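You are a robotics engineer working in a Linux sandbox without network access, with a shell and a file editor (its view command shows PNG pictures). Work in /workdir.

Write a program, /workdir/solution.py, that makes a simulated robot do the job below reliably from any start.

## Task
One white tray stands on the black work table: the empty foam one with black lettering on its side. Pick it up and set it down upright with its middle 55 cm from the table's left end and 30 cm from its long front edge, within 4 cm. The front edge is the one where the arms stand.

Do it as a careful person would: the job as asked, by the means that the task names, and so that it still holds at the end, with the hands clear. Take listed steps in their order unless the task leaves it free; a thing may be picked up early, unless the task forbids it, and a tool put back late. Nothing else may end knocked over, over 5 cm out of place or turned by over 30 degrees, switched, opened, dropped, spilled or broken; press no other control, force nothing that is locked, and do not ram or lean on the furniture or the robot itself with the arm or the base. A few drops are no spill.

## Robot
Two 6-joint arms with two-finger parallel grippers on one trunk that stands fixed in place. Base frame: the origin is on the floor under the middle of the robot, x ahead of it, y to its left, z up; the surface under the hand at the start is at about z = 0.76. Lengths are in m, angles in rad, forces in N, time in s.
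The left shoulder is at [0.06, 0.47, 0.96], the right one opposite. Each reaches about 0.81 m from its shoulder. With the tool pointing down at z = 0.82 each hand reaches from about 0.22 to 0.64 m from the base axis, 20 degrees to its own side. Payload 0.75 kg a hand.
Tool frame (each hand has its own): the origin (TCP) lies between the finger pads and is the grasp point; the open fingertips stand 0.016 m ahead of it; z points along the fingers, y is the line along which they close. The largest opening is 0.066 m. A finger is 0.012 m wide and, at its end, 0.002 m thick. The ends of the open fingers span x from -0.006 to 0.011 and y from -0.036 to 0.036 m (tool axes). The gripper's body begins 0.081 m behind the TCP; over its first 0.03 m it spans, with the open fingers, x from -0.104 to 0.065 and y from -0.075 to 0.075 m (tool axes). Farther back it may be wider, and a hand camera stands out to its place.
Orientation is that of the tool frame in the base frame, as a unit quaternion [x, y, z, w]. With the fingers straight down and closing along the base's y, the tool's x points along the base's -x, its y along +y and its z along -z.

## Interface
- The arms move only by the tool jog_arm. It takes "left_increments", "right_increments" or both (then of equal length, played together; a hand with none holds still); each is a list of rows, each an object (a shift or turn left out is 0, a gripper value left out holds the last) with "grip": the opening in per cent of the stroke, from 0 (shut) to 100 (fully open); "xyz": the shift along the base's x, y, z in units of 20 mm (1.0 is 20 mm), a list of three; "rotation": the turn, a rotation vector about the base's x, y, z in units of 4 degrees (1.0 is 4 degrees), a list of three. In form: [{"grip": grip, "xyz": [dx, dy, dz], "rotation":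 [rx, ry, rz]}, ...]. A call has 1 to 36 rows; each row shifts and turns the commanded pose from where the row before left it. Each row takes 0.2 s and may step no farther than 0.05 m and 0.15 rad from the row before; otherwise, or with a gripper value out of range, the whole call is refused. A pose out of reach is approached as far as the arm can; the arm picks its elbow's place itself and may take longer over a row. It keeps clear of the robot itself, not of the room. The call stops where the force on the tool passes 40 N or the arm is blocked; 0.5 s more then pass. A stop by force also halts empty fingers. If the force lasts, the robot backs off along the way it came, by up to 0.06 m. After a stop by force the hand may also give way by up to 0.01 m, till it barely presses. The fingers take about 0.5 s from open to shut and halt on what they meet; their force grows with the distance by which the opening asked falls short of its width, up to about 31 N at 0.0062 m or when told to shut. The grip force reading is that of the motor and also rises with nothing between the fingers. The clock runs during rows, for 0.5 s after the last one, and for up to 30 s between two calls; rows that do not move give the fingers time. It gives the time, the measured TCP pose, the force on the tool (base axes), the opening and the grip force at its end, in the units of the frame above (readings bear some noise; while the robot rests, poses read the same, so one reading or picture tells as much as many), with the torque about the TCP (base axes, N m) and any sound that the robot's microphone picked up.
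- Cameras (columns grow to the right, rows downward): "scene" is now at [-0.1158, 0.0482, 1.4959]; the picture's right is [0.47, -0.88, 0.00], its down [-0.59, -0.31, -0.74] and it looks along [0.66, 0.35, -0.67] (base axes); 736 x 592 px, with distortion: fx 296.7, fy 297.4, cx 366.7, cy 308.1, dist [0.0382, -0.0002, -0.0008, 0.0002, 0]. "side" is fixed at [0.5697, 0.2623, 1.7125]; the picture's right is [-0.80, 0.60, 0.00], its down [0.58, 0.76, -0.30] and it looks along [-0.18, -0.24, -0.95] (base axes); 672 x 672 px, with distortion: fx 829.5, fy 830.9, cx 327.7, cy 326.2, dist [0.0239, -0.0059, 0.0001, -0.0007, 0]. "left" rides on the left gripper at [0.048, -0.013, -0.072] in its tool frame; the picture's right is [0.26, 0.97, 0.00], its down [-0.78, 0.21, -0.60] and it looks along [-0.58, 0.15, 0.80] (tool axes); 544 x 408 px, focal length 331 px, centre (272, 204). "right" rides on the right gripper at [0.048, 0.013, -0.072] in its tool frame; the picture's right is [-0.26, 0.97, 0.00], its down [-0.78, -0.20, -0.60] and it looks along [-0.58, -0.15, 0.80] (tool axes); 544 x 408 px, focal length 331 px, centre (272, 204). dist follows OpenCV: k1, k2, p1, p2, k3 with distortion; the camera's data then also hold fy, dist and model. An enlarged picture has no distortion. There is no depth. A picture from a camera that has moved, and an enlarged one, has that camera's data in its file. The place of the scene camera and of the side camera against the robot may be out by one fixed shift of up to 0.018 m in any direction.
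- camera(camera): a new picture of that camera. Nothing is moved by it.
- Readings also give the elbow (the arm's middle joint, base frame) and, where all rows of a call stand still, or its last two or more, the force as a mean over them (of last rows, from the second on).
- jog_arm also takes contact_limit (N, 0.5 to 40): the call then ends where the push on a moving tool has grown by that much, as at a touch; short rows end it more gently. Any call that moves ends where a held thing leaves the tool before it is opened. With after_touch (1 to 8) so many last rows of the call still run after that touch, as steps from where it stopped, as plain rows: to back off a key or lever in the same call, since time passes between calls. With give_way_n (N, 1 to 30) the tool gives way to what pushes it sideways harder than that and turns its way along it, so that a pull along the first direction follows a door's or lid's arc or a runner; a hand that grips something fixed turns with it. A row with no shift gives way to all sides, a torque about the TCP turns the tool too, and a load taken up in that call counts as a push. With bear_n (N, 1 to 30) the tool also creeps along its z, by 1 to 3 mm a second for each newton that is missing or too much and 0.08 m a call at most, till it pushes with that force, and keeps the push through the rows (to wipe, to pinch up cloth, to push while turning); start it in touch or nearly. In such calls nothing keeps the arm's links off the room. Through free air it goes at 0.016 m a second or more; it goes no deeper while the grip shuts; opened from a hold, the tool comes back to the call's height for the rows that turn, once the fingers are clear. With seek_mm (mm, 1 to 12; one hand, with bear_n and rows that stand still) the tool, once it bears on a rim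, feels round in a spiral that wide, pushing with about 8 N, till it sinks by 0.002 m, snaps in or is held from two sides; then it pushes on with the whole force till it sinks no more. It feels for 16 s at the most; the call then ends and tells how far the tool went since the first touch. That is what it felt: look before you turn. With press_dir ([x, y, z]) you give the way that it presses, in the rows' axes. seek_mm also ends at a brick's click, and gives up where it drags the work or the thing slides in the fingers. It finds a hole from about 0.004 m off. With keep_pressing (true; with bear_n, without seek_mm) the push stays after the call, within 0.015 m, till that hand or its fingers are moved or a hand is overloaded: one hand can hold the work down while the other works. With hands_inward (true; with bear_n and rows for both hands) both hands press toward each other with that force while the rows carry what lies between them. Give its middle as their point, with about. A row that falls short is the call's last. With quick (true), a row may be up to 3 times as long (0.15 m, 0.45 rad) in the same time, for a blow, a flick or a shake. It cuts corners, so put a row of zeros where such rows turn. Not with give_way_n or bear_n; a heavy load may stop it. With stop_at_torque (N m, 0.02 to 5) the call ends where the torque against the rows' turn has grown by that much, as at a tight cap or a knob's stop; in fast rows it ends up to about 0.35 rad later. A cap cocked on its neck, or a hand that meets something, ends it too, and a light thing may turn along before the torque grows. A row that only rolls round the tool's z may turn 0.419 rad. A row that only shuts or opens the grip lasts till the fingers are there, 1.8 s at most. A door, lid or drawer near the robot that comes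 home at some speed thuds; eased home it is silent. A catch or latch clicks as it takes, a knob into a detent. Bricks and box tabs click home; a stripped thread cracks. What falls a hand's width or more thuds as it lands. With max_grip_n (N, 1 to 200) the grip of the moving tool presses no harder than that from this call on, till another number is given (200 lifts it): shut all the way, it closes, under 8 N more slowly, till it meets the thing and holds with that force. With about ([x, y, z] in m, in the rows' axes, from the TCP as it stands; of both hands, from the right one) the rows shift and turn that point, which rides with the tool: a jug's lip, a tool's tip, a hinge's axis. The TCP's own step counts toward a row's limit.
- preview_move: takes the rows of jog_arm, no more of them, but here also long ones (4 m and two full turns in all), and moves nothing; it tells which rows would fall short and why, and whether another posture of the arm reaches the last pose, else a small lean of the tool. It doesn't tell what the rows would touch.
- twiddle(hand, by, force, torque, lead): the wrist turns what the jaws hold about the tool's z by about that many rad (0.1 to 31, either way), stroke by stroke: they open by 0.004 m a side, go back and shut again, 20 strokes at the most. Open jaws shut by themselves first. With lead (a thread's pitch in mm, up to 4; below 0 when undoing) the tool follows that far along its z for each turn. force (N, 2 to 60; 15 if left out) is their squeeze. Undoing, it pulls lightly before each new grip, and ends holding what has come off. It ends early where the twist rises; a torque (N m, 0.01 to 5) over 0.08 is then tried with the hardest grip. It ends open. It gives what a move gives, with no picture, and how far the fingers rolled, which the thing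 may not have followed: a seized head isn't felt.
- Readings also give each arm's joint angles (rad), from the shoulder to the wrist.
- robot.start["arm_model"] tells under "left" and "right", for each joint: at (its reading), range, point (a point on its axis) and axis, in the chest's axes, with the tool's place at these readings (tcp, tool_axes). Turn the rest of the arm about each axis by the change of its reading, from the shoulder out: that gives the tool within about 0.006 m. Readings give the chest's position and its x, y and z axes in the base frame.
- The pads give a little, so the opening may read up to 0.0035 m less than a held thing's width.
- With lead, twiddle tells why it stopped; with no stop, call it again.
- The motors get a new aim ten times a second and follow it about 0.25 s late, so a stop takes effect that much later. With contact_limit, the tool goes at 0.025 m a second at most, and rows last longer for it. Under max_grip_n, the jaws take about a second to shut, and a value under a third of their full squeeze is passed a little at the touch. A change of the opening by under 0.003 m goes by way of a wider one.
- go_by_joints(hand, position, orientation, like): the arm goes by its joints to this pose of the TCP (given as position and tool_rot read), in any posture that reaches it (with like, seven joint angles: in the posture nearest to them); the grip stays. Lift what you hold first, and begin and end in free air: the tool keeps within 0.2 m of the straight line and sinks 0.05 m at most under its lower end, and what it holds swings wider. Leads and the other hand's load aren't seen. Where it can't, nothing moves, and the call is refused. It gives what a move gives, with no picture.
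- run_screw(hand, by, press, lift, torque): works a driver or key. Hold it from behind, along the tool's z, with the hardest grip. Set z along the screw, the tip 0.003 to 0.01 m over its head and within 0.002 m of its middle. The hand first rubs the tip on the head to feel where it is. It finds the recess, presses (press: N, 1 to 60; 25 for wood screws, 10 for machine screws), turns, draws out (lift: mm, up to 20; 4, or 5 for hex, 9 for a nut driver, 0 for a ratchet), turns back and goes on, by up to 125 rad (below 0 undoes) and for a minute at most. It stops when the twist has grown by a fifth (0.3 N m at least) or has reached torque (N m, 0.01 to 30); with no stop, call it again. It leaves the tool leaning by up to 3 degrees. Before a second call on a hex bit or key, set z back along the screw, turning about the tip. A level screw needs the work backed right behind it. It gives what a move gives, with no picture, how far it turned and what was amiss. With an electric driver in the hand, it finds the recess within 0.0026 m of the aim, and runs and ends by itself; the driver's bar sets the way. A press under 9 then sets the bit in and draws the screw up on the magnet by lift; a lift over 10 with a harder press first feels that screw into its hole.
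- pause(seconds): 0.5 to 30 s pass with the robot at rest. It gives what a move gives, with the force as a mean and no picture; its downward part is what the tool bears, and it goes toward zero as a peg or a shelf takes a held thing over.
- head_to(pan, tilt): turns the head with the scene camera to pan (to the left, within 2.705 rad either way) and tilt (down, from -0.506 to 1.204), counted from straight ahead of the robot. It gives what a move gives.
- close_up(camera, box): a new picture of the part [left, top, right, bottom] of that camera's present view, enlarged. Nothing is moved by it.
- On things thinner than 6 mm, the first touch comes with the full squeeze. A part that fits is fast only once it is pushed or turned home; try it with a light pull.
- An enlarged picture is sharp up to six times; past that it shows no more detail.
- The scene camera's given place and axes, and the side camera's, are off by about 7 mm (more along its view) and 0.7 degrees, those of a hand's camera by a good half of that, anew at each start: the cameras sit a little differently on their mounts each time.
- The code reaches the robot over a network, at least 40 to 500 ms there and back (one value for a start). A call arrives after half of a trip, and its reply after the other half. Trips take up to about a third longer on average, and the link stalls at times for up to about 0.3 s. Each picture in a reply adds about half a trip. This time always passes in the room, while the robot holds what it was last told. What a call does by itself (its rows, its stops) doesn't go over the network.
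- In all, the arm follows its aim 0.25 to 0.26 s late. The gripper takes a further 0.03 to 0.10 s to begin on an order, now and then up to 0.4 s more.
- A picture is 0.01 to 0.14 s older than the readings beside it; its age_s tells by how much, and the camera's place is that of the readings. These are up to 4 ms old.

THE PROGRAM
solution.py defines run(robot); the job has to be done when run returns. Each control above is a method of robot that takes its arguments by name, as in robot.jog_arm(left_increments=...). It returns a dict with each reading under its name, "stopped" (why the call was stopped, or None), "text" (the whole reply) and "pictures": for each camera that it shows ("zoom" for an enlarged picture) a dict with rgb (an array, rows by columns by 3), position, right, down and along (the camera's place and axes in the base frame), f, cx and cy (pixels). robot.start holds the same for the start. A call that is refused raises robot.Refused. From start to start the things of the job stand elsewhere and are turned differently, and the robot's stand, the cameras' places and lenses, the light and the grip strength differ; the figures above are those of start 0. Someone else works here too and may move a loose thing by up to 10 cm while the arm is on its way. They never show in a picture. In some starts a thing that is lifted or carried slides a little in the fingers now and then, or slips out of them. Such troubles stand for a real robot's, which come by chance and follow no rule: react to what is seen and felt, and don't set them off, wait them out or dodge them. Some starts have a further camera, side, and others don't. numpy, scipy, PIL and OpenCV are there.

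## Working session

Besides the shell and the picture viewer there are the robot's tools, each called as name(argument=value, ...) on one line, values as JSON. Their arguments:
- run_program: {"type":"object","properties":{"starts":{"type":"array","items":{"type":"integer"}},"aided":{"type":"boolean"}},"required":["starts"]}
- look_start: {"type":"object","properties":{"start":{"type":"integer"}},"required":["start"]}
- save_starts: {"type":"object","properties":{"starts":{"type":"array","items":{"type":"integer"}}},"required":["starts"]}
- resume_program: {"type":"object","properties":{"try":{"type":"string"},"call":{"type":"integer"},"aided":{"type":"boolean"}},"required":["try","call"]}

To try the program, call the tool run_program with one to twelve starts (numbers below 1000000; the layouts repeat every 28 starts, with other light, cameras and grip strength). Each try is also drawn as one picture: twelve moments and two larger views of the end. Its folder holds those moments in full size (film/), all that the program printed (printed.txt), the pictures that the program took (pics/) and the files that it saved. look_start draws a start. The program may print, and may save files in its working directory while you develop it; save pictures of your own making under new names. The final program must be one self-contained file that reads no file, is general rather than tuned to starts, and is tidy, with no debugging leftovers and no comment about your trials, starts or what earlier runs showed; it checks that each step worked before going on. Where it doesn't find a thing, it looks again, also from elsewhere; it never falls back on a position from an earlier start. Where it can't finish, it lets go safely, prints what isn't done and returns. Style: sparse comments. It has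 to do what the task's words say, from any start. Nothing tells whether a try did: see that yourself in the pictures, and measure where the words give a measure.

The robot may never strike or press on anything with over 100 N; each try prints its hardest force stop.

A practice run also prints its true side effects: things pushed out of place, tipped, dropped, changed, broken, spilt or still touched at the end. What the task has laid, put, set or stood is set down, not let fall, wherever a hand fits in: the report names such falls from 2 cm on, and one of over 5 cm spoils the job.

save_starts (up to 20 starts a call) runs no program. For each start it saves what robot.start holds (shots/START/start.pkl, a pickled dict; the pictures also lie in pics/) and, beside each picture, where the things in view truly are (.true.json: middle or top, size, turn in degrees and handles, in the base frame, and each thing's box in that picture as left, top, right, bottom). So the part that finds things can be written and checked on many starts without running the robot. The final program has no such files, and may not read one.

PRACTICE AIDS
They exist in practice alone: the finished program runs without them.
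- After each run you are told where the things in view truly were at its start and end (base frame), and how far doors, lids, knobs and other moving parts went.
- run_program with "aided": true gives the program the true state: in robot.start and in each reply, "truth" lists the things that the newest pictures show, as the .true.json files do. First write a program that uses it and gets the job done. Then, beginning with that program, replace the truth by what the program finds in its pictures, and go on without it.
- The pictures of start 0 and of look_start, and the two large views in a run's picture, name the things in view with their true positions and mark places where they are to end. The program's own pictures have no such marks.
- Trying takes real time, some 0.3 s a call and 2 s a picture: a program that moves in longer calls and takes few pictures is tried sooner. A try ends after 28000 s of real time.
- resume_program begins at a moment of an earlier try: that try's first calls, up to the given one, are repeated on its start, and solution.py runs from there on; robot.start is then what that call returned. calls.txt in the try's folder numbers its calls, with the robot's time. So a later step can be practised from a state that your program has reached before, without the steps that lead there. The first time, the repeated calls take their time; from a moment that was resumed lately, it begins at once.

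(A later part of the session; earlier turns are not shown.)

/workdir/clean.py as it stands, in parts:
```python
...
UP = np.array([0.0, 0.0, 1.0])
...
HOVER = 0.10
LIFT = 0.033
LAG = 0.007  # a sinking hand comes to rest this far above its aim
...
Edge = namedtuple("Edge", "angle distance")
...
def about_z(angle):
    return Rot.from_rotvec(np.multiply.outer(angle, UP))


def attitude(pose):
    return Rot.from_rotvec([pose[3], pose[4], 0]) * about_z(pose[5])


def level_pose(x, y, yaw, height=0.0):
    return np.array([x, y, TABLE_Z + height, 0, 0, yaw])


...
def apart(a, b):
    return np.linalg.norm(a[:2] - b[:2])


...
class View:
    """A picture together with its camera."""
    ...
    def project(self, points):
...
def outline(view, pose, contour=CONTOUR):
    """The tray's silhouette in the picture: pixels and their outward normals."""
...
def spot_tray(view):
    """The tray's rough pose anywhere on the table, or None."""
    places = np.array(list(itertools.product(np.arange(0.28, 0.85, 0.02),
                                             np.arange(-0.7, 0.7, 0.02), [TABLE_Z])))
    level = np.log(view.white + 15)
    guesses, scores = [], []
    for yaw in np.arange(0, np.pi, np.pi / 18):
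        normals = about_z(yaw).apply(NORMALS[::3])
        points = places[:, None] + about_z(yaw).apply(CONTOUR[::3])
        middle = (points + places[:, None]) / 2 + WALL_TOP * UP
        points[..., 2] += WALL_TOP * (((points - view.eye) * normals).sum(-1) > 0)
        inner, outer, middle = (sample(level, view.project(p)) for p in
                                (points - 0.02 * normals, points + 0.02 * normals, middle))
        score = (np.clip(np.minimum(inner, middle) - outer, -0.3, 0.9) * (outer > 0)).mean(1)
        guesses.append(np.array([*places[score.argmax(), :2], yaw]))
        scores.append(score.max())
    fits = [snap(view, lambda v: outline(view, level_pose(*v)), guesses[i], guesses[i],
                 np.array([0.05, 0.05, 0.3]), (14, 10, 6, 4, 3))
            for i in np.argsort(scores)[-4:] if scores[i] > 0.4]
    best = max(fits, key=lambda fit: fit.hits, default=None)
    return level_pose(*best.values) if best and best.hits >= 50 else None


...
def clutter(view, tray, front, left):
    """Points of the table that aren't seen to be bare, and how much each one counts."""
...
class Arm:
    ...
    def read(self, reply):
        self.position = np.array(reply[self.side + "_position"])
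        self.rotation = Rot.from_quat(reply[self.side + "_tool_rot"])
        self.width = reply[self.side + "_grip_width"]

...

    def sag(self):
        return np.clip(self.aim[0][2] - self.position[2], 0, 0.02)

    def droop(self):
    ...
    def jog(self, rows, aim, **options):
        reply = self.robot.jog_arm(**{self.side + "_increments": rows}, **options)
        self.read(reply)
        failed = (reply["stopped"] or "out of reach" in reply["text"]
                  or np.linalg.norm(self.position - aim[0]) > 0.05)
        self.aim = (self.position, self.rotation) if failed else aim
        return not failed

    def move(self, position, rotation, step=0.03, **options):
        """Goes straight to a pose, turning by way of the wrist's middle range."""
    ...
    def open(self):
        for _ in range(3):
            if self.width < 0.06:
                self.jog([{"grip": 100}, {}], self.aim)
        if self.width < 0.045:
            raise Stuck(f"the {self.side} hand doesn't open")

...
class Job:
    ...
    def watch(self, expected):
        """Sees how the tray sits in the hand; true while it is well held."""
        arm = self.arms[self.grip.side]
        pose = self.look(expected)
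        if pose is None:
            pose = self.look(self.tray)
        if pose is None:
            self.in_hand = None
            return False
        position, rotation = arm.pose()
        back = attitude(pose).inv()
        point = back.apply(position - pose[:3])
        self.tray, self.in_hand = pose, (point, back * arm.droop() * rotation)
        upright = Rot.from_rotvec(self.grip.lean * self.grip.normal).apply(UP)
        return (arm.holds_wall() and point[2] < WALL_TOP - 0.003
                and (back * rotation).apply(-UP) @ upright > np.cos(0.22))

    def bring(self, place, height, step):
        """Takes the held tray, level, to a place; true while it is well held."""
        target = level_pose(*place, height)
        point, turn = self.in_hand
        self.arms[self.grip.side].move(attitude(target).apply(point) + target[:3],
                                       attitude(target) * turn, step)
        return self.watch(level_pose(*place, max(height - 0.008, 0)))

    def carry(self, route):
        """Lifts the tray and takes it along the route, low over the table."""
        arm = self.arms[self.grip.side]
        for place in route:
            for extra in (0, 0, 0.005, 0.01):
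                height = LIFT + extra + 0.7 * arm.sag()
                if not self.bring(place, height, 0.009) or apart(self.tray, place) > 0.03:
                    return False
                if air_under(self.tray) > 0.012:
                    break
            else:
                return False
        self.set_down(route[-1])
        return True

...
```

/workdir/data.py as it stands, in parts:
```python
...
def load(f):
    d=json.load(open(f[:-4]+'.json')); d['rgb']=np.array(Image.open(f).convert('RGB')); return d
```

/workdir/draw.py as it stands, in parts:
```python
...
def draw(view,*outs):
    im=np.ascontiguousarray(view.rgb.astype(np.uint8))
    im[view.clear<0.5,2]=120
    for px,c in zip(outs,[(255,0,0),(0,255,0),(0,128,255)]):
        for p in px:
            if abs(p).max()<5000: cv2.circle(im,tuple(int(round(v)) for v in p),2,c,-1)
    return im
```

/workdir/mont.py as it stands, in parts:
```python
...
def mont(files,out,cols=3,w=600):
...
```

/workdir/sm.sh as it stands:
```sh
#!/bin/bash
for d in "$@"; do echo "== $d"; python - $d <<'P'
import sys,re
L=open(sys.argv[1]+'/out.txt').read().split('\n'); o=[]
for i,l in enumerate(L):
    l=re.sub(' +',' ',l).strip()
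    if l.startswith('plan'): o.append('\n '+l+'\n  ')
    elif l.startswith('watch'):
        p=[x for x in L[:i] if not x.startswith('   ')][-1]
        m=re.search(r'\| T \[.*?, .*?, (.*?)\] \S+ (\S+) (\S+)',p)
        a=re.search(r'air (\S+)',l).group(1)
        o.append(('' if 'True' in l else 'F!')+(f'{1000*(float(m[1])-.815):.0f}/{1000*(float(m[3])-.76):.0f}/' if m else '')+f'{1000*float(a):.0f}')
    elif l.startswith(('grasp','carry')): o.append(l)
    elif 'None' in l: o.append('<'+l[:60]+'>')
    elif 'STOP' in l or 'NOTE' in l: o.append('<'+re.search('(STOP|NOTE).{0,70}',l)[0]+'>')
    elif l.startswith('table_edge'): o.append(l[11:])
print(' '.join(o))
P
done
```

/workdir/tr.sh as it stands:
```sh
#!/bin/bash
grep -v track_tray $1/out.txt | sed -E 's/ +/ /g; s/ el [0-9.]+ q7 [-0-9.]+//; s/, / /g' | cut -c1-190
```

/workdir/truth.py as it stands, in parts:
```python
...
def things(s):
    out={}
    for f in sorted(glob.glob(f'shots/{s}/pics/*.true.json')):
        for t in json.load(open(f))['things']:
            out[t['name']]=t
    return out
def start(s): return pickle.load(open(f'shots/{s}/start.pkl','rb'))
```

```bash
cd /workdir && ./tr.sh runs/010_start46 | sed -n 37,48p; ./sm.sh runs/010_start45 runs/010_start47; python - <<'E'
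from clean import *; from data import *; from draw import *; from mont import mont; import truth
ims=[]
for s in (3,19):
    v=View(truth.start(s)['pictures']['scene']); r=spot_tray(v)
    ims.append(draw(v,*( [outline(v,r)[0]] if r is not None else [])))
for d in ('010_start41','010_start44','009_start17','010_start50'):
    s=int(d.split('start')[1])%28; tb=truth.things(s)['work table']['top']
    v=View(load([p for p in sorted(glob.glob(f'runs/{d}/pics/*scene.png'))][1])); r=spot_tray(v)
    P,w=clutter(v,r,Edge(np.pi,0.35-tb[0]),Edge(np.pi/2,tb[1]+0.9))
    im=draw(v,outline(v,r)[0])
    for p in v.project(P[w>.5]).astype(int):
        if 0<=p[1]<im.shape[0] and 0<=p[0]<im.shape[1]: im[p[1],p[0]]=(255,0,255)
    ims.append(im)
mont(ims,'pics/a.jpg',3,640)
E
```

```text
69.8 left 6 [0.3065 0.0223 0.8754] [-10.5 18.4 -2.0] w 0.023 | T [0.462 -0.095 0.851] -23.0 0 0.795
 watch True [ 0.187 -0.045 0.079] air 0.031 z 0.033 tilt [ 0.4 -0.5] droop [-0.5 -1.7]
73.1 left 6 [0.315 -0.0195 0.8758] [-11.7 21.7 -2.8] w 0.023 | T [0.463 -0.143 0.841] -26.0 5 0.77
 watch True [ 0.186 -0.046 0.08 ] air 0.009 z 0.024 tilt [ 4.8 -0.9] droop [-1.1 -1.8]
76.0 left 4 [0.3137 -0.0186 0.8572] [13.0 -22.2 -2.8] w 0.023 | T [0.459 -0.146 0.825] -27.0 2 0.762
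 watch True [ 0.185 -0.046 0.079] air 0.002 z 0.009 tilt [1.6 0.9] droop [-2.8 -2.6]
78.8 left 3 [0.3146 -0.0199 0.8723] [13.0 -21.9 -3.3] w 0.023 | T [0.461 -0.148 0.846] -26.0 0 0.79
 watch True [ 0.185 -0.046 0.078] air 0.03 z 0.03 tilt [0.1 0. ] droop [-2.6 -2.8]
82.1 left 6 [0.3554 -0.0196 0.886] [-14.5 18.7 -2.5] w 0.023 | T [0.502 -0.148 0.867] -26.0 2 0.804
 watch True [ 0.188 -0.043 0.085] air 0.035 z 0.046 tilt [-2.3 -1.4] droop [-1. -1.8]
86.4 left 11 [0.3549 -0.0218 0.8461] [-4.3 10.3 7.2] w 0.023 | T [0.502 -0.147 0.815] -26.0 0 0.76
 watch True [ 0.185 -0.045 0.085] air -0.003 z -0.002 tilt [ 0.1 -0.3] droop [-0.3 -1.4]
== runs/010_start45
(181.0, -0.225) (91.0, 0.347) (181.0, -0.229) (91.0, 0.347) 
 plan left [0. 0.126 0.074] 0.0 from [0.544 0.131 1.26 ] to [0.486 0.037 1.359] 5 goal [ 0.53 -0.193]
   0/0/-2 grasp True 13/3/5 32/26/29 32/29/31 32/30/31 47/41/41 35/33/33 2/0/-1 carry True 
 plan right [-0.188 0. 0.074] 0.0 from [0.487 0.041 1.362] to [ 0.53 -0.193 1.711] 7 goal [ 0.53 -0.193]
   0/0/-3 grasp True 10/2/5 29/26/30 30/28/30 28/26/28 29/27/28 30/29/29 34/32/31 40/37/33 0/0/-2 carry True
== runs/010_start47
(180.6, -0.199) (90.6, 0.392) (181.0, -0.2) (91.0, 0.391) 
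 plan right [-0.188 0.046 0.074] 0.1 from [0.429 0.159 1.782] to [ 0.501 -0.151 1.782] 8 goal [ 0.501 -0.151]
   0/0/-0 grasp True 4/-1/2 13/8/13 23/20/27 25/22/27 26/25/28 26/25/28 28/26/30 26/26/27 29/28/30 0/0/-0 carry True
```

View /workdir/pics/a.jpg

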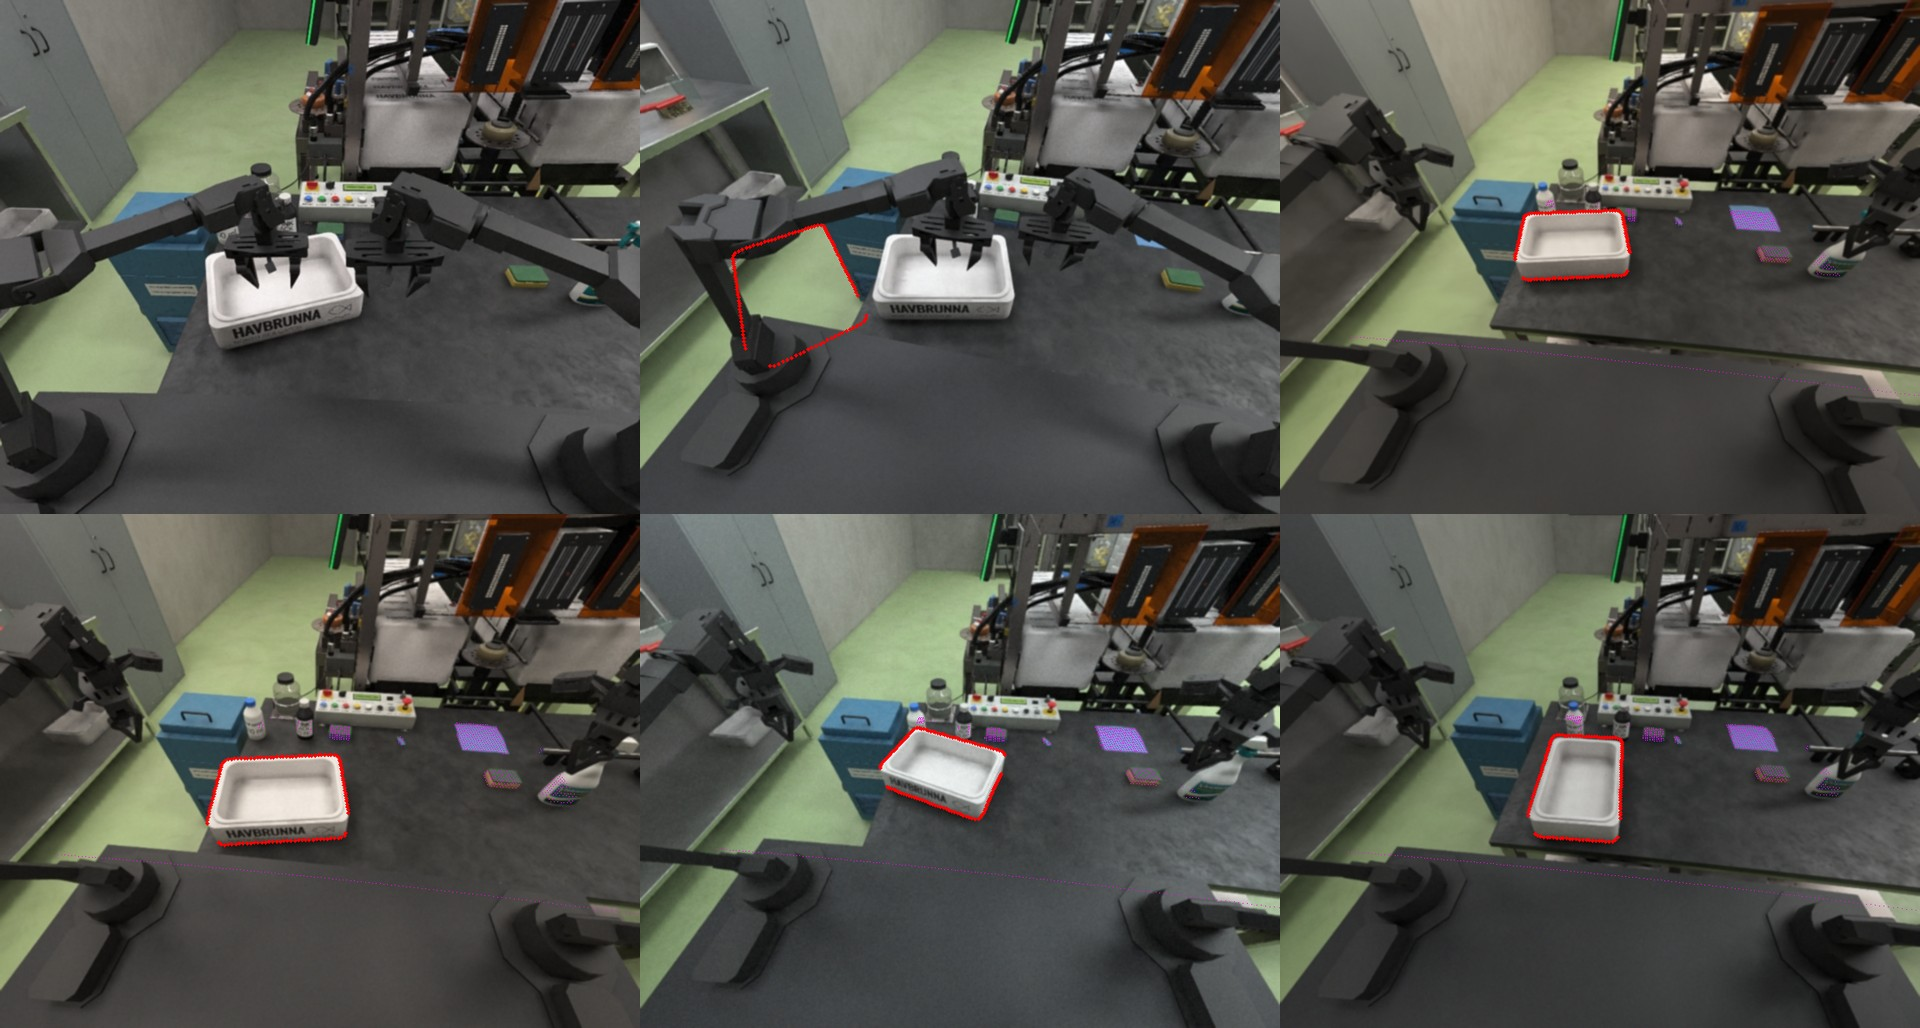

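```bash
cd /workdir && python - <<'E'
s=open('clean.py').read()
def rep(a,b):
    global s
    assert s.count(a)==1,a
    s=s.replace(a,b)
rep('''    def sag(self):
        return np.clip(self.aim[0][2] - self.position[2], 0, 0.02)
''','''    def sag(self, position):
        """How far the hand will hang below this aim. Reaching out takes up the slack."""
        now, then = (apart(p, self.shoulder) for p in (self.aim[0], position - self.error[:3]))
        hanging = np.clip(self.aim[0][2] - self.position[2], 0, 0.02)
        return hanging * np.interp(then - now, [-0.005, 0.012], [0.9, 0.2])
''')
rep('''        target = level_pose(*place, height)
        point, turn = self.in_hand
        self.arms[self.grip.side].move(attitude(target).apply(point) + target[:3],
                                       attitude(target) * turn, step)
''','''        arm, target = self.arms[self.grip.side], level_pose(*place, height)
        point, turn = self.in_hand
        position = attitude(target).apply(point) + target[:3]
        if height > 0:
            position[2] += arm.sag(position)
        arm.move(position, attitude(target) * turn, step)
''')
rep('''        arm = self.arms[self.grip.side]
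        for place in route:''','''        for place in route:''')
rep('''                height = LIFT + extra + 0.7 * arm.sag()
                if not self.bring(place, height, 0.009)''','''                if not self.bring(place, LIFT + extra, 0.009)''')
rep('LIFT = 0.033','LIFT = 0.035')
rep('''    level = np.log(view.white + 15)
    guesses''','''    level = np.log(np.maximum(view.white - np.ptp(view.rgb, axis=2), 0.5 * view.white) + 15)
    guesses''')
open('clean.py','w').write(s)
E
cat > t8.py <<'E'
from clean import *; from data import *; import truth
R=[]
for s in range(40):
    r=spot_tray(View(truth.start(s)['pictures']['scene'])); t=truth.things(s)['white tray']
    R.append(None if r is None else round(1000*apart(r,np.array(t['centre']))))
print(R); R=[]
for d in sorted(glob.glob('runs/00[89]_*')+glob.glob('runs/01*')):
    s=int(d.split('start')[1])%28; t=truth.things(s)['white tray']
    r=spot_tray(View(load(sorted(glob.glob(d+'/pics/*scene.png'))[1])))
    R.append(None if r is None else round(1000*apart(r,np.array(t['centre']))))
print(R)
E
python t8.py; cat clean.py tail.py > solution.py
```

```text
[8, 21, 23, 13, 9, 8, 6, 17, 21, 9, 11, 23, 14, 13, 6, 9, 7, 16, 9, 17, 13, 20, 11, 1, 14, 9, 8, 11, 13, 16, 8, None, 17, 6, 11, 17, 21, 9, 106, 16]
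[12, 12, 25, 11, 11, 8, 7, 16, 21, 8, 22, 12, 11, 10, 5, 17, 7, 14, 19, 13, 8, 8, 11, 13, 3, 7, 15, 9, 14, 13, 4, 15, 5, 11]
```

run_program(starts=[51,52,53,54,55,56,57,58,59,60,61,62], aided=true)

```text
start 51: the program ran to its end; ended at 81 s after 51 calls; force stops 0; side effects: none; picture: runs/011_start51/film.png
truly, at the start (base frame, m): white tray middle [0.467, 0.125, 0.815], turned 49.0 degrees; work table top [0.55, -0.5, 0.76], turned -90.0 degrees
truly, at the end (base frame, m): white tray middle [0.504, -0.154, 0.815], turned 89.0 degrees; work table top [0.55, -0.5, 0.76], turned -90.0 degrees; spray bottle trigger middle [0.53, -0.711, 0.985], turned to -0.0 degrees (shut 0.0, open 20.0)
truly, parts that move: spray bottle trigger turns from 0 (shut) to 20 (open) degrees: -0 at the start, -0 to -0 on the way, -0 at the end; emergency stop slides from 0 (shut) to 8 (open) mm: 0 at the start, 0 to 0 on the way, 0 at the end; right feed button slides from 0 (shut) to 4 (open) mm: -0 at the start, -0 to -0 on the way, -0 at the end
Done: the tray stands 0.3 cm from its place.

start 52: the program ran to its end; ended at 98 s after 55 calls; force stops 0; side effects: none; picture: runs/011_start52/film.png
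truly, at the start (base frame, m): white tray middle [0.414, 0.202, 0.815], turned 97.0 degrees; work table top [0.55, -0.5, 0.76], turned -90.0 degrees
truly, at the end (base frame, m): white tray middle [0.505, -0.153, 0.815], turned 117.0 degrees; work table top [0.55, -0.5, 0.76], turned -90.0 degrees
truly, parts that move: emergency stop slides from 0 (shut) to 8 (open) mm: 0 at the start, 0 to 0 on the way, 0 at the end; right feed button slides from 0 (shut) to 4 (open) mm: -0 at the start, -0 to -0 on the way, -0 at the end; left feed button slides from 0 (shut) to 4 (open) mm: -0 at the start, -0 to -0 on the way, -0 at the end; load button slides from 0 (shut) to 4 (open) mm: -0 at the start, -0 to -0 on the way, -0 at the end
Done: the tray stands 0.2 cm from its place.

start 53: the program ran to its end; ended at 69 s after 51 calls; force stops 0; side effects: none; picture: runs/011_start53/film.png
truly, at the start (base frame, m): white tray middle [0.416, 0.082, 0.815], turned 17.0 degrees; work table top [0.55, -0.55, 0.76], turned -90.0 degrees; lid middle [0.77, 0.17, 0.923], turned -90.0 degrees
truly, at the end (base frame, m): white tray middle [0.507, -0.199, 0.815], turned 16.0 degrees; work table top [0.55, -0.55, 0.76], turned -90.0 degrees
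truly, parts that move: spray bottle trigger turns from 0 (shut) to 20 (open) degrees: -0 at the start, -0 to -0 on the way, -0 at the end
Done: the tray stands 0.3 cm from its place.

start 54: the program ran to its end; ended at 78 s after 55 calls; force stops 0; side effects: none; picture: runs/011_start54/film.png
truly, at the start (base frame, m): white tray middle [0.522, 0.158, 0.815], turned 100.0 degrees; work table top [0.55, -0.5, 0.76], turned -90.0 degrees
truly, at the end (base frame, m): white tray middle [0.497, -0.155, 0.815], turned 100.0 degrees; work table top [0.55, -0.5, 0.76], turned -90.0 degrees
Done: the tray stands 0.3 cm from its place.

start 55: the program ran to its end; ended at 72 s after 53 calls; force stops 0; side effects: none; picture: runs/011_start55/film.png
truly, at the start (base frame, m): white tray middle [0.472, 0.117, 0.815], turned 68.0 degrees; work table top [0.55, -0.5, 0.76], turned -90.0 degrees
truly, at the end (base frame, m): white tray middle [0.505, -0.148, 0.815], turned 108.0 degrees; work table top [0.55, -0.5, 0.76], turned -90.0 degrees
truly, parts that move: right feed button slides from 0 (shut) to 4 (open) mm: -0 at the start, -0 to -0 on the way, -0 at the end; emergency stop slides from 0 (shut) to 8 (open) mm: 0 at the start, 0 to 0 on the way, 0 at the end; left feed button slides from 0 (shut) to 4 (open) mm: -0 at the start, -0 to -0 on the way, -0 at the end; load button slides from 0 (shut) to 4 (open) mm: -0 at the start, -0 to -0 on the way, -0 at the end
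Done: the tray stands 0.1 cm from its place.

start 56: the program ran to its end; ended at 67 s after 47 calls; force stops 0; side effects: none; picture: runs/011_start56/film.png
truly, at the start (base frame, m): white tray middle [0.537, 0.204, 0.815], turned 87.0 degrees; work table top [0.55, -0.4, 0.76], turned -90.0 degrees
truly, at the end (base frame, m): white tray middle [0.504, -0.052, 0.815], turned 107.0 degrees; work table top [0.55, -0.4, 0.76], turned -90.0 degrees; spray bottle trigger middle [0.53, -0.611, 0.985], turned to -0.0 degrees (shut 0.0, open 20.0); spray bottle middle [0.53, -0.648, 0.895], turned -90.0 degrees
truly, parts that move: spray bottle trigger turns from 0 (shut) to 20 (open) degrees: -0 at the start, -0 to -0 on the way, -0 at the end; reset button slides from 0 (shut) to 4 (open) mm: -0 at the start, -0 to -0 on the way, -0 at the end
Done: the tray stands 0.2 cm from its place.

start 57: the program ran to its end; ended at 69 s after 49 calls; force stops 0; side effects: none; picture: runs/011_start57/film.png
truly, at the start (base frame, m): white tray middle [0.458, 0.105, 0.815], turned 171.0 degrees; work table top [0.55, -0.5, 0.76], turned -90.0 degrees
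truly, at the end (base frame, m): white tray middle [0.504, -0.153, 0.815], turned 171.0 degrees; work table top [0.55, -0.5, 0.76], turned -90.0 degrees
Done: the tray stands 0.2 cm from its place.

start 58: the program ran to its end; ended at 119 s after 74 calls; force stops 0; side effects: none; picture: runs/011_start58/film.png
truly, at the start (base frame, m): white tray middle [0.509, 0.172, 0.815], turned 96.0 degrees; work table top [0.6, -0.5, 0.76], turned -90.0 degrees
truly, at the end (base frame, m): white tray middle [0.551, -0.153, 0.815], turned 116.0 degrees; work table top [0.6, -0.5, 0.76], turned -90.0 degrees; spray bottle trigger middle [0.58, -0.711, 0.985], turned to -0.0 degrees (shut 0.0, open 20.0)
truly, parts that move: spray bottle trigger turns from 0 (shut) to 20 (open) degrees: -0 at the start, -0 to -0 on the way, -0 at the end
Done: the tray stands 0.1 cm from its place.

start 59: the program ran to its end; ended at 78 s after 52 calls; force stops 0; side effects: none; picture: runs/011_start59/film.png
truly, at the start (base frame, m): white tray middle [0.507, 0.135, 0.815], turned -72.0 degrees; work table top [0.55, -0.5, 0.76], turned -90.0 degrees; lid middle [0.79, 0.151, 0.923], turned -110.0 degrees; lid middle [0.77, 0.361, 0.923], turned -90.0 degrees
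truly, at the end (base frame, m): white tray middle [0.506, -0.154, 0.815], turned -72.0 degrees; work table top [0.55, -0.5, 0.76], turned -90.0 degrees
Done: the tray stands 0.2 cm from its place.

start 60: the program ran to its end; ended at 119 s after 76 calls; force stops 0; side effects: none; picture: runs/011_start60/film.png
truly, at the start (base frame, m): white tray middle [0.481, 0.183, 0.815], turned 101.0 degrees; work table top [0.55, -0.5, 0.76], turned -90.0 degrees
truly, at the end (base frame, m): white tray middle [0.506, -0.154, 0.815], turned 101.0 degrees; work table top [0.55, -0.5, 0.76], turned -90.0 degrees
Done: the tray stands 0.2 cm from its place.

start 61: the program ran to its end; ended at 76 s after 55 calls; force stops 0; side effects: none; picture: runs/011_start61/film.png
truly, at the start (base frame, m): white tray middle [0.406, 0.176, 0.815], turned 88.0 degrees; work table top [0.55, -0.5, 0.76], turned -90.0 degrees
truly, at the end (base frame, m): white tray middle [0.503, -0.153, 0.815], turned 108.0 degrees; work table top [0.55, -0.5, 0.76], turned -90.0 degrees; spray bottle trigger middle [0.53, -0.711, 0.985], turned to -0.0 degrees (shut 0.0, open 20.0)
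truly, parts that move: emergency stop slides from 0 (shut) to 8 (open) mm: 0 at the start, 0 to 0 on the way, 0 at the end; right feed button slides from 0 (shut) to 4 (open) mm: -0 at the start, -0 to -0 on the way, -0 at the end; left feed button slides from 0 (shut) to 4 (open) mm: -0 at the start, -0 to -0 on the way, -0 at the end; load button slides from 0 (shut) to 4 (open) mm: -0 at the start, -0 to -0 on the way, -0 at the end; spray bottle trigger turns from 0 (shut) to 20 (open) degrees: -0 at the start, -0 to -0 on the way, -0 at the end
Done: the tray stands 0.1 cm from its place.

start 62: the program ran to its end; ended at 125 s after 74 calls; force stops 0; side effects: none; picture: runs/011_start62/film.png
truly, at the start (base frame, m): white tray middle [0.465, 0.099, 0.815], turned -86.0 degrees; work table top [0.6, -0.55, 0.76], turned -90.0 degrees
truly, at the end (base frame, m): white tray middle [0.552, -0.198, 0.815], turned -68.0 degrees; work table top [0.6, -0.55, 0.76], turned -90.0 degrees
truly, parts that move: spray bottle trigger turns from 0 (shut) to 20 (open) degrees: -0 at the start, -0 to -0 on the way, -0 at the end
Done: the tray stands 0.2 cm from its place.
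```

```bash
cd /workdir; ./sm.sh runs/011_* | grep -v '^(' | cut -c1-260
```

```text
== runs/011_start51
 plan right [-0.188 0. 0.074] 0.0 from [0.46 0.118 0.849] to [ 0.498 -0.16 1.547] 8 goal [ 0.498 -0.16 ]
   0/0/-1 grasp True 6/1/3 17/13/15 36/33/33 38/35/36 35/34/34 38/34/34 35/34/34 36/32/34 37/31/32 0/0/1 carry True
== runs/011_start52
 plan right [-0.188 0.046 0.074] 0.2 from [0.424 0.197 1.691] to [ 0.517 -0.158 2.04 ] 10 goal [ 0.517 -0.158]
   0/0/0 grasp True 12/7/10 15/11/14 30/27/29 37/34/34 37/35/36 38/35/36 36/34/35 37/34/35 36/33/35 39/34/36 35/34/36 0/0/-2 carry True
== runs/011_start53
 plan right [-0.188 -0.015 0.074] 0.0 from [0.428 0.085 0.296] to [ 0.518 -0.197 0.296] 7 goal [ 0.518 -0.197]
   0/0/-0 grasp True 8/-1/1 27/25/26 37/37/37 37/36/35 38/37/36 38/37/36 37/36/36 37/36/35 6/0/-0 0/0/-1 carry True
== runs/011_start54
 plan left [0.188 0.046 0.074] -0.1 from [0.519 0.158 1.747] to [ 0.495 -0.154 1.747] 11 goal [ 0.495 -0.154]
   0/0/-0 grasp True 21/16/18 39/38/37 38/37/36 42/39/37 38/36/35 36/33/33 37/36/35 34/32/32 35/34/33 34/32/32 34/33/33 0/0/-1 carry True
== runs/011_start55
 plan right [-0.188 0.015 0.074] 0.0 from [0.473 0.126 1.187] to [ 0.504 -0.142 1.885] 9 goal [ 0.504 -0.142]
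   0/0/-1 grasp True 7/-1/2 23/16/20 30/25/28 38/36/35 38/33/32 38/34/33 39/36/35 38/36/34 41/37/35 37/36/34 0/0/-1 carry True
== runs/011_start56
 plan left [0.188 0.015 0.074] 0.0 from [0.547 0.203 1.514] to [ 0.513 -0.056 1.863] 7 goal [ 0.513 -0.056]
   0/0/0 grasp True 15/13/14 33/30/31 33/30/30 33/30/30 38/36/36 35/33/34 33/31/32 0/0/-1 carry True
== runs/011_start57
 plan right [0.044 0.126 0.074] 0.1 from [0.463 0.108 2.986] to [ 0.511 -0.148 2.986] 8 goal [ 0.511 -0.148]
   0/0/-0 grasp True 17/12/16 23/19/22 33/32/32 38/37/36 37/35/35 37/33/33 34/23/23 43/39/36 3/1/0 carry True
== runs/011_start58
 plan left [0.188 0.015 0.074] 0.0 from [0.511 0.175 1.67 ] to [ 0.473 -0.058 1.67 ] 7 goal [ 0.554 -0.151]
   0/0/0 grasp True 17/12/14 39/36/37 41/34/35 36/34/33 36/35/34 36/35/35 36/35/35 0/0/-0 carry True 
 plan right [0. 0.126 0.074] 0.0 from [ 0.471 -0.055 1.667] to [ 0.554 -0.151 2.016] 4 goal [ 0.554 -0.151]
   0/0/-1 grasp True 8/-1/1 27/22/24 38/35/36 34/30/30 33/31/31 2/0/-2 carry True
== runs/011_start59
 plan left [0.188 0.046 0.074] -0.2 from [0.517 0.14 1.88 ] to [ 0.513 -0.15 1.88 ] 9 goal [ 0.513 -0.15 ]
   0/0/-1 grasp True 23/20/23 41/39/37 42/40/37 37/34/36 37/34/36 34/28/30 35/33/34 33/30/33 32/30/33 0/0/-2 carry True
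== runs/011_start60
 plan left [0.188 0.015 0.074] 0.0 from [0.494 0.175 1.77 ] to [ 0.477 -0.065 1.77 ] 7 goal [ 0.518 -0.161]
   0/0/0 grasp True 17/9/11 30/28/29 36/34/35 39/35/34 37/35/36 35/34/35 35/34/35 34/33/35 0/0/-0 carry True 
 plan right [0. 0.126 0.074] 0.0 from [ 0.478 -0.063 1.773] to [ 0.518 -0.161 1.773] 4 goal [ 0.518 -0.161]
   0/0/-1 grasp True 12/5/9 32/28/31 35/31/34 34/32/33 34/32/33 2/0/-0 carry True
== runs/011_start61
 plan right [-0.188 0.031 0.074] 0.1 from [0.404 0.177 1.532] to [ 0.5 -0.153 1.881] 10 goal [ 0.5 -0.153]
   0/0/-1 grasp True 5/-1/2 26/23/25 38/37/36 36/34/34 38/36/35 39/37/37 38/35/35 37/35/34 37/37/36 43/39/38 38/37/36 2/1/-0 carry True
== runs/011_start62
 plan right [-0.188 0.046 0.074] 0.1 from [0.471 0.095 1.651] to [ 0.562 -0.204 2. ] 8 goal [ 0.562 -0.204]
   0/0/-0 grasp True 6/-1/2 12/0/3 33/31/32 34/32/32 28/14/14 30/15/15 36/30/30 F!39/37/36 carry False F!5/0/-0 
 plan right [0. 0.126 0.074] 0.0 from [ 0.501 -0.154 1.959] to [ 0.562 -0.204 1.959] 3 goal [ 0.562 -0.204]
   0/0/-1 grasp True 16/8/10 34/31/33 39/38/37 41/38/37 1/0/-1 carry True
```

```bash
cd /workdir && cat > inject.py <<'E'

def _inject():
    g = globals(); st = {'n': 0, 'sights': 0, 'brings': 0}
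    def out(*a):
        with open('out.txt', 'a') as f: print('    None INJECT', *a, file=f)
    grasp, sight, bring, survey = Job.grasp, Job.sight, Job.bring, Job.survey
    def survey2(s):
        s.tray = s.tray + [0.05, -0.07, 0, 0, 0, 0.2]; out('survey'); return survey(s)
    def grasp2(s, grip, route):
        st['n'] += 1; st['sights'] = 0; st['grip'] = grip
        if st['n'] == 1:
            s.tray = s.tray + [-0.03, 0.06 if grip.side == 'left' else -0.06, 0, 0, 0, 0]; out('before')
        return grasp(s, grip, route)
    def sight2(s, arm):
        r = sight(s, arm); st['sights'] += 1
        if st['sights'] == 2 and st['n'] in (2, 3, 4):
            d = about_z(s.tray[5]).apply(st['grip'].normal) * {2: 0.033, 3: -0.075, 4: -0.022}[st['n']]
            arm.error = arm.error - np.r_[d, 0, 0, 0]; out('late', st['n'])
        return r
    def bring2(s, place, height, step):
        st['brings'] += 1
        if st['brings'] == 5:
            a = s.arms[s.grip.side]; out('drop'); a.jog([{'grip': 60}, {}, {'xyz': [0, 0, 1]}, {}, {}, {'grip': 0}, {}], (a.aim[0] + 0.02 * UP, a.aim[1]))
            return s.watch(s.tray)
        return bring(s, place, height, step)
    Job.grasp, Job.sight, Job.bring, Job.survey = grasp2, sight2, bring2, survey2
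_inject()
E
cat clean.py tail.py inject.py > solution.py
```

```text
(no output)
```

run_program(starts=[0,5,9,14,13], aided=true)

```text
start 0: the program ran to its end; ended at 171 s after 112 calls; force stops 0; side effects: none; picture: runs/012_start0/film.png
truly, at the start (base frame, m): white tray middle [0.537, 0.204, 0.815], turned 87.0 degrees; work table top [0.55, -0.4, 0.76], turned -90.0 degrees; lid middle [0.79, 0.172, 0.923], turned -110.0 degrees; ink bottle middle [0.79, 0.172, 0.844], turned -110.0 degrees; rinse water bottle middle [0.77, 0.382, 0.844], turned -90.0 degrees
truly, at the end (base frame, m): white tray middle [0.508, -0.048, 0.815], turned 75.0 degrees; work table top [0.55, -0.4, 0.76], turned -90.0 degrees; spray bottle trigger middle [0.53, -0.611, 0.985], turned to -0.0 degrees (shut 0.0, open 20.0); spray bottle middle [0.53, -0.647, 0.895], turned -90.0 degrees
truly, parts that move: spray bottle trigger turns from 0 (shut) to 20 (open) degrees: -0 at the start, -0 to -0 on the way, -0 at the end; reset button slides from 0 (shut) to 4 (open) mm: -0 at the start, -0 to -0 on the way, -0 at the end; start button slides from 0 (shut) to 4 (open) mm: -0 at the start, -0 to -0 on the way, -0 at the end; stop button slides from 0 (shut) to 4 (open) mm: -0 at the start, -0 to -0 on the way, -0 at the end; main switch turns from 0 (shut) to 90 (open) degrees: 90 at the start, 90 to 90 on the way, 90 at the end
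Done: the tray stands 0.6 cm from its place.

start 5: the program ran to its end; ended at 186 s after 122 calls; force stops 0; side effects: none; picture: runs/012_start5/film.png
truly, at the start (base frame, m): white tray middle [0.406, 0.176, 0.815], turned 88.0 degrees; work table top [0.55, -0.5, 0.76], turned -90.0 degrees; rinse water bottle middle [0.743, 0.25, 0.844], turned -90.0 degrees; lid middle [0.763, 0.04, 0.923], turned -110.0 degrees; ink bottle middle [0.763, 0.04, 0.844], turned -110.0 degrees
truly, at the end (base frame, m): white tray middle [0.504, -0.154, 0.815], turned 116.0 degrees; work table top [0.55, -0.5, 0.76], turned -90.0 degrees
truly, parts that move: spray bottle trigger turns from 0 (shut) to 20 (open) degrees: -0 at the start, -0 to -0 on the way, -0 at the end
Done: the tray stands 0.1 cm from its place.

start 9: the program ran to its end; ended at 153 s after 102 calls; force stops 0; side effects: none; picture: runs/012_start9/film.png
truly, at the start (base frame, m): white tray middle [0.567, -0.004, 0.815], turned 0.0 degrees; work table top [0.6, -0.5, 0.76], turned -90.0 degrees
truly, at the end (base frame, m): white tray middle [0.551, -0.153, 0.815], turned 1.0 degrees; work table top [0.6, -0.5, 0.76], turned -90.0 degrees
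truly, parts that move: spray bottle trigger turns from 0 (shut) to 20 (open) degrees: -0 at the start, -0 to -0 on the way, -0 at the end; left feed button slides from 0 (shut) to 4 (open) mm: -0 at the start, -0 to -0 on the way, -0 at the end; right feed button slides from 0 (shut) to 4 (open) mm: -0 at the start, -0 to -0 on the way, -0 at the end; load button slides from 0 (shut) to 4 (open) mm: -0 at the start, -0 to -0 on the way, -0 at the end; purge button slides from 0 (shut) to 4 (open) mm: -0 at the start, -0 to -0 on the way, -0 at the end; emergency stop slides from 0 (shut) to 8 (open) mm: 0 at the start, 0 to 0 on the way, 0 at the end
Done: the tray stands 0.3 cm from its place.

start 14: the program ran to its end; ended at 182 s after 112 calls; force stops 0; side effects: none; picture: runs/012_start14/film.png
truly, at the start (base frame, m): white tray middle [0.43, 0.182, 0.815], turned 163.0 degrees; work table top [0.55, -0.5, 0.76], turned -90.0 degrees
truly, at the end (base frame, m): white tray middle [0.501, -0.155, 0.815], turned -180.0 degrees; work table top [0.55, -0.5, 0.76], turned -90.0 degrees
Done: the tray stands 0.4 cm from its place.

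start 13: the program ran to its end; ended at 338 s after 173 calls; force stops 0; side effects: none; picture: runs/012_start13/film.png
truly, at the start (base frame, m): white tray middle [0.599, 0.177, 0.815], turned 99.0 degrees; work table top [0.6, -0.5, 0.76], turned -90.0 degrees
truly, at the end (base frame, m): white tray middle [0.549, -0.156, 0.815], turned 110.0 degrees; work table top [0.6, -0.5, 0.76], turned -90.0 degrees; spray bottle trigger middle [0.58, -0.711, 0.985], turned to -0.0 degrees (shut 0.0, open 20.0)
truly, parts that move: spray bottle trigger turns from 0 (shut) to 20 (open) degrees: -0 at the start, -0 to -0 on the way, -0 at the end
Done: the tray stands 0.4 cm from its place.
```

```bash
cd /workdir; cat clean.py tail.py > solution.py; ./sm.sh runs/012_* | cut -c1-420
```

```text
== runs/012_start0
<None INJECT survey> <track_tray None (55, 0.46, 14.1)> (180.6, -0.197) (90.6, 0.485) (180.6, -0.199) (90.6, 0.485) 
 plan left [0.188 0.031 0.074] -0.1 from [0.531 0.197 1.527] to [ 0.499 -0.059 1.527] 7 goal [ 0.499 -0.059]
   <None INJECT before> grasp False 
 plan left [0.188 0. 0.074] 0.0 from [0.531 0.197 1.528] to [ 0.499 -0.059 1.877] 7 goal [ 0.499 -0.059]
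   <None INJECT late 2> <STOP stopped in row 8 (left hand): the force on the tool changed by as muc> grasp False 
 plan left [0.044 0.126 0.074] 0.1 from [0.531 0.197 1.531] to [ 0.499 -0.059 1.531] 7 goal [ 0.499 -0.059]
   <None INJECT late 3> grasp False 
 plan left [0.188 0. 0.074] 0.0 from [0.531 0.197 1.531] to [ 0.499 -0.059 1.88 ] 7 goal [ 0.499 -0.059]
   <hand_error None (14, 1.0, 1.2)> <hand_error None (14, 1.0, 1.2)> <None INJECT late 4> 0/0/-1 grasp True 16/10/11 33/32/31 34/33/33 34/32/30 <None INJECT drop> F!0/0/6 carry False 
 plan left [0.022 0.126 0.074] 0.1 from [0.521 0.111 1.647] to [ 0.499 -0.059 1.298] 6 goal [ 0.499 -0.059]
   0/0/-3 grasp True 16/10/11 32/30/31 40/37/37 44/38/36 39/37/37 38/36/36 37/35/35 2/0/-0 carry True
== runs/012_start13
<None INJECT survey> <track_tray None (59, 0.49, 9.9)> (180.2, -0.258) (90.2, 0.406) (180.2, -0.258) (90.2, 0.406) 
 plan left [0.188 0.015 0.074] 0.0 from [0.605 0.189 1.728] to [ 0.479 -0.048 1.728] 9 goal [ 0.559 -0.142]
   <None INJECT before> grasp False 
 plan left [0.022 0.126 0.074] 0.1 from [0.606 0.189 1.727] to [ 0.478 -0. 1.727] 8 goal [ 0.559 -0.142]
   <None INJECT late 2> 0/0/-3 grasp True 31/21/23 21/14/16 33/13/14 35/32/34 <None INJECT drop> F!0/0/-2 carry False 
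 plan left [0.188 0. 0.074] 0.0 from [0.47 0.195 1.696] to [ 0.476 -0.046 1.945] 6 goal [ 0.559 -0.142]
   <None INJECT late 3> grasp False 
 plan left [0.188 0. 0.074] 0.0 from [0.47 0.195 1.696] to [ 0.476 -0.046 1.946] 6 goal [ 0.559 -0.142]
   <None INJECT late 4> <STOP stopped in row 7 (left hand): the force on the tool changed by as muc> grasp False 
 plan left [0.022 0.126 0.074] 0.0 from [0.47 0.196 1.703] to [0.475 0.003 1.703] 5 goal [ 0.559 -0.142]
   0/0/-2 grasp True 20/13/15 F!4/1/0 carry False 
 plan left [0.188 0. 0.074] 0.0 from [0.473 0.156 1.72 ] to [ 0.504 -0.042 1.952] 5 goal [ 0.559 -0.142]
   0/0/-1 grasp True 12/-1/1 25/19/21 39/32/32 37/32/33 36/33/34 34/31/31 0/0/-2 carry True 
 plan right [0. 0.126 0.074] 0.0 from [ 0.505 -0.045 1.953] to [ 0.559 -0.142 1.953] 4 goal [ 0.559 -0.142]
   0/0/-2 grasp True 12/5/7 F!0/0/-2 carry False 
 plan right [0. 0.126 0.074] 0.0 from [ 0.502 -0.051 1.932] to [ 0.559 -0.142 1.932] 4 goal [ 0.559 -0.142]
   0/0/-2 grasp True 12/5/7 32/29/32 25/20/21 35/34/34 36/34/33 6/1/-1 carry True
== runs/012_start14
<None INJECT survey> (180.2, -0.183) (90.2, 0.404) (179.8, -0.188) (89.8, 0.407) 
 plan left [0.188 0. 0.074] 0.0 from [0.412 0.189 2.85 ] to [ 0.485 -0.145 2.152] 8 goal [ 0.485 -0.145]
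   <None INJECT before> grasp False 
 plan left [-0. -0.126 0.074] 0.0 from [0.413 0.189 2.85 ] to [ 0.454 -0.002 3.249] 5 goal [ 0.485 -0.145]
   <None INJECT late 2> <STOP stopped in row 8 (left hand): the force on the tool changed by as muc> grasp False 
 plan left [0.188 0. 0.074] 0.0 from [0.412 0.189 2.853] to [ 0.485 -0.145 2.155] 8 goal [ 0.485 -0.145]
   <None INJECT late 3> grasp False 
 plan left [-0. -0.126 0.074] 0.0 from [0.409 0.191 2.853] to [ 0.452 -0.001 3.251] 5 goal [ 0.485 -0.145]
   <None INJECT late 4> 0/0/0 grasp True 22/19/21 40/33/32 35/33/34 36/32/33 <None INJECT drop> F!0/0/4 carry False F!0/0/2 
 plan right [-0.022 -0.126 0.074] 0.0 from [0.44 0.051 0.007] to [ 0.485 -0.145 0.007] 6 goal [ 0.485 -0.145]
   0/0/2 grasp True 10/2/6 26/23/27 33/32/33 36/35/35 34/32/34 35/33/34 41/34/34 0/0/2 carry True
== runs/012_start5
<None INJECT survey> <track_tray None (55, 0.46, 15.2)> (180.6, -0.206) (90.6, 0.398) (180.6, -0.206) (90.6, 0.398) 
 plan right [-0.188 0.031 0.074] 0.1 from [0.408 0.184 1.543] to [ 0.508 -0.147 1.892] 10 goal [ 0.508 -0.147]
   <None INJECT before> grasp False 
 plan right [-0.188 0.031 0.074] 0.1 from [0.408 0.184 1.543] to [ 0.508 -0.147 1.892] 10 goal [ 0.508 -0.147]
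   <None INJECT late 2> <STOP stopped in row 6 (right hand): the force on the tool changed by as mu> grasp False 
 plan left [0.022 0.126 0.074] 0.0 from [0.41 0.182 1.528] to [ 0.42 -0.006 1.728] 5 goal [ 0.508 -0.147]
   <None INJECT late 3> grasp False 
 plan left [0.188 0. 0.074] 0.0 from [0.41 0.182 1.528] to [ 0.423 -0.053 1.778] 6 goal [ 0.508 -0.147]
   <None INJECT late 4> <STOP stopped in row 7 (left hand): the force on the tool changed by as muc> grasp False 
 plan left [0.022 0.126 0.074] 0.0 from [0.409 0.183 1.535] to [ 0.42 -0.006 1.735] 5 goal [ 0.508 -0.147]
   0/0/-1 grasp True 24/19/22 39/37/36 36/35/35 34/32/34 <None INJECT drop> F!0/0/0 carry False 
 plan right [-0.022 0.126 0.074] 0.0 from [0.416 0.043 1.682] to [ 0.508 -0.147 2.031] 6 goal [ 0.508 -0.147]
   0/0/-1 grasp True 10/2/4 32/28/30 35/32/34 35/32/35 34/31/33 36/34/36 33/30/32 4/0/1 carry True
== runs/012_start9
<None INJECT survey> <track_tray None (37, 0.31, 13.0)> (180.2, -0.257) (90.2, 0.4) (180.2, -0.259) (90.2, 0.4) 
 plan right [0.188 0.031 0.074] -0.1 from [0.572 0.002 3.14 ] to [ 0.558 -0.148 3.14 ] 5 goal [ 0.558 -0.148]
   <None INJECT before> grasp False 
 plan right [-0.188 -0.031 0.074] -0.1 from [ 0.572 0.002 -0.002] to [ 0.558 -0.148 -0.002] 5 goal [ 0.558 -0.148]
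   <None INJECT late 2> 0/0/-0 grasp True 29/24/24 14/5/7 29/28/29 36/36/36 <None INJECT drop> F!0/0/1 carry False 
 plan right [0.022 0.126 0.074] 0.1 from [ 0.554 -0.05 3.148] to [ 0.558 -0.148 3.148] 3 goal [ 0.558 -0.148]
   <None INJECT late 3> <STOP stopped in row 3 (right hand): the force on the tool changed by as mu> grasp False 
 plan right [0.188 0. 0.074] 0.0 from [ 0.554 -0.05 3.148] to [ 0.558 -0.148 3.148] 3 goal [ 0.558 -0.148]
   <None INJECT late 4> <STOP stopped in row 4 (right hand): the force on the tool changed by as mu> grasp False 
 plan right [0.022 0.126 0.074] 0.1 from [ 0.554 -0.05 3.148] to [ 0.558 -0.148 3.148] 3 goal [ 0.558 -0.148]
   0/0/1 grasp True 15/10/13 37/33/35 37/35/34 10/1/2 0/0/0 carry True
```

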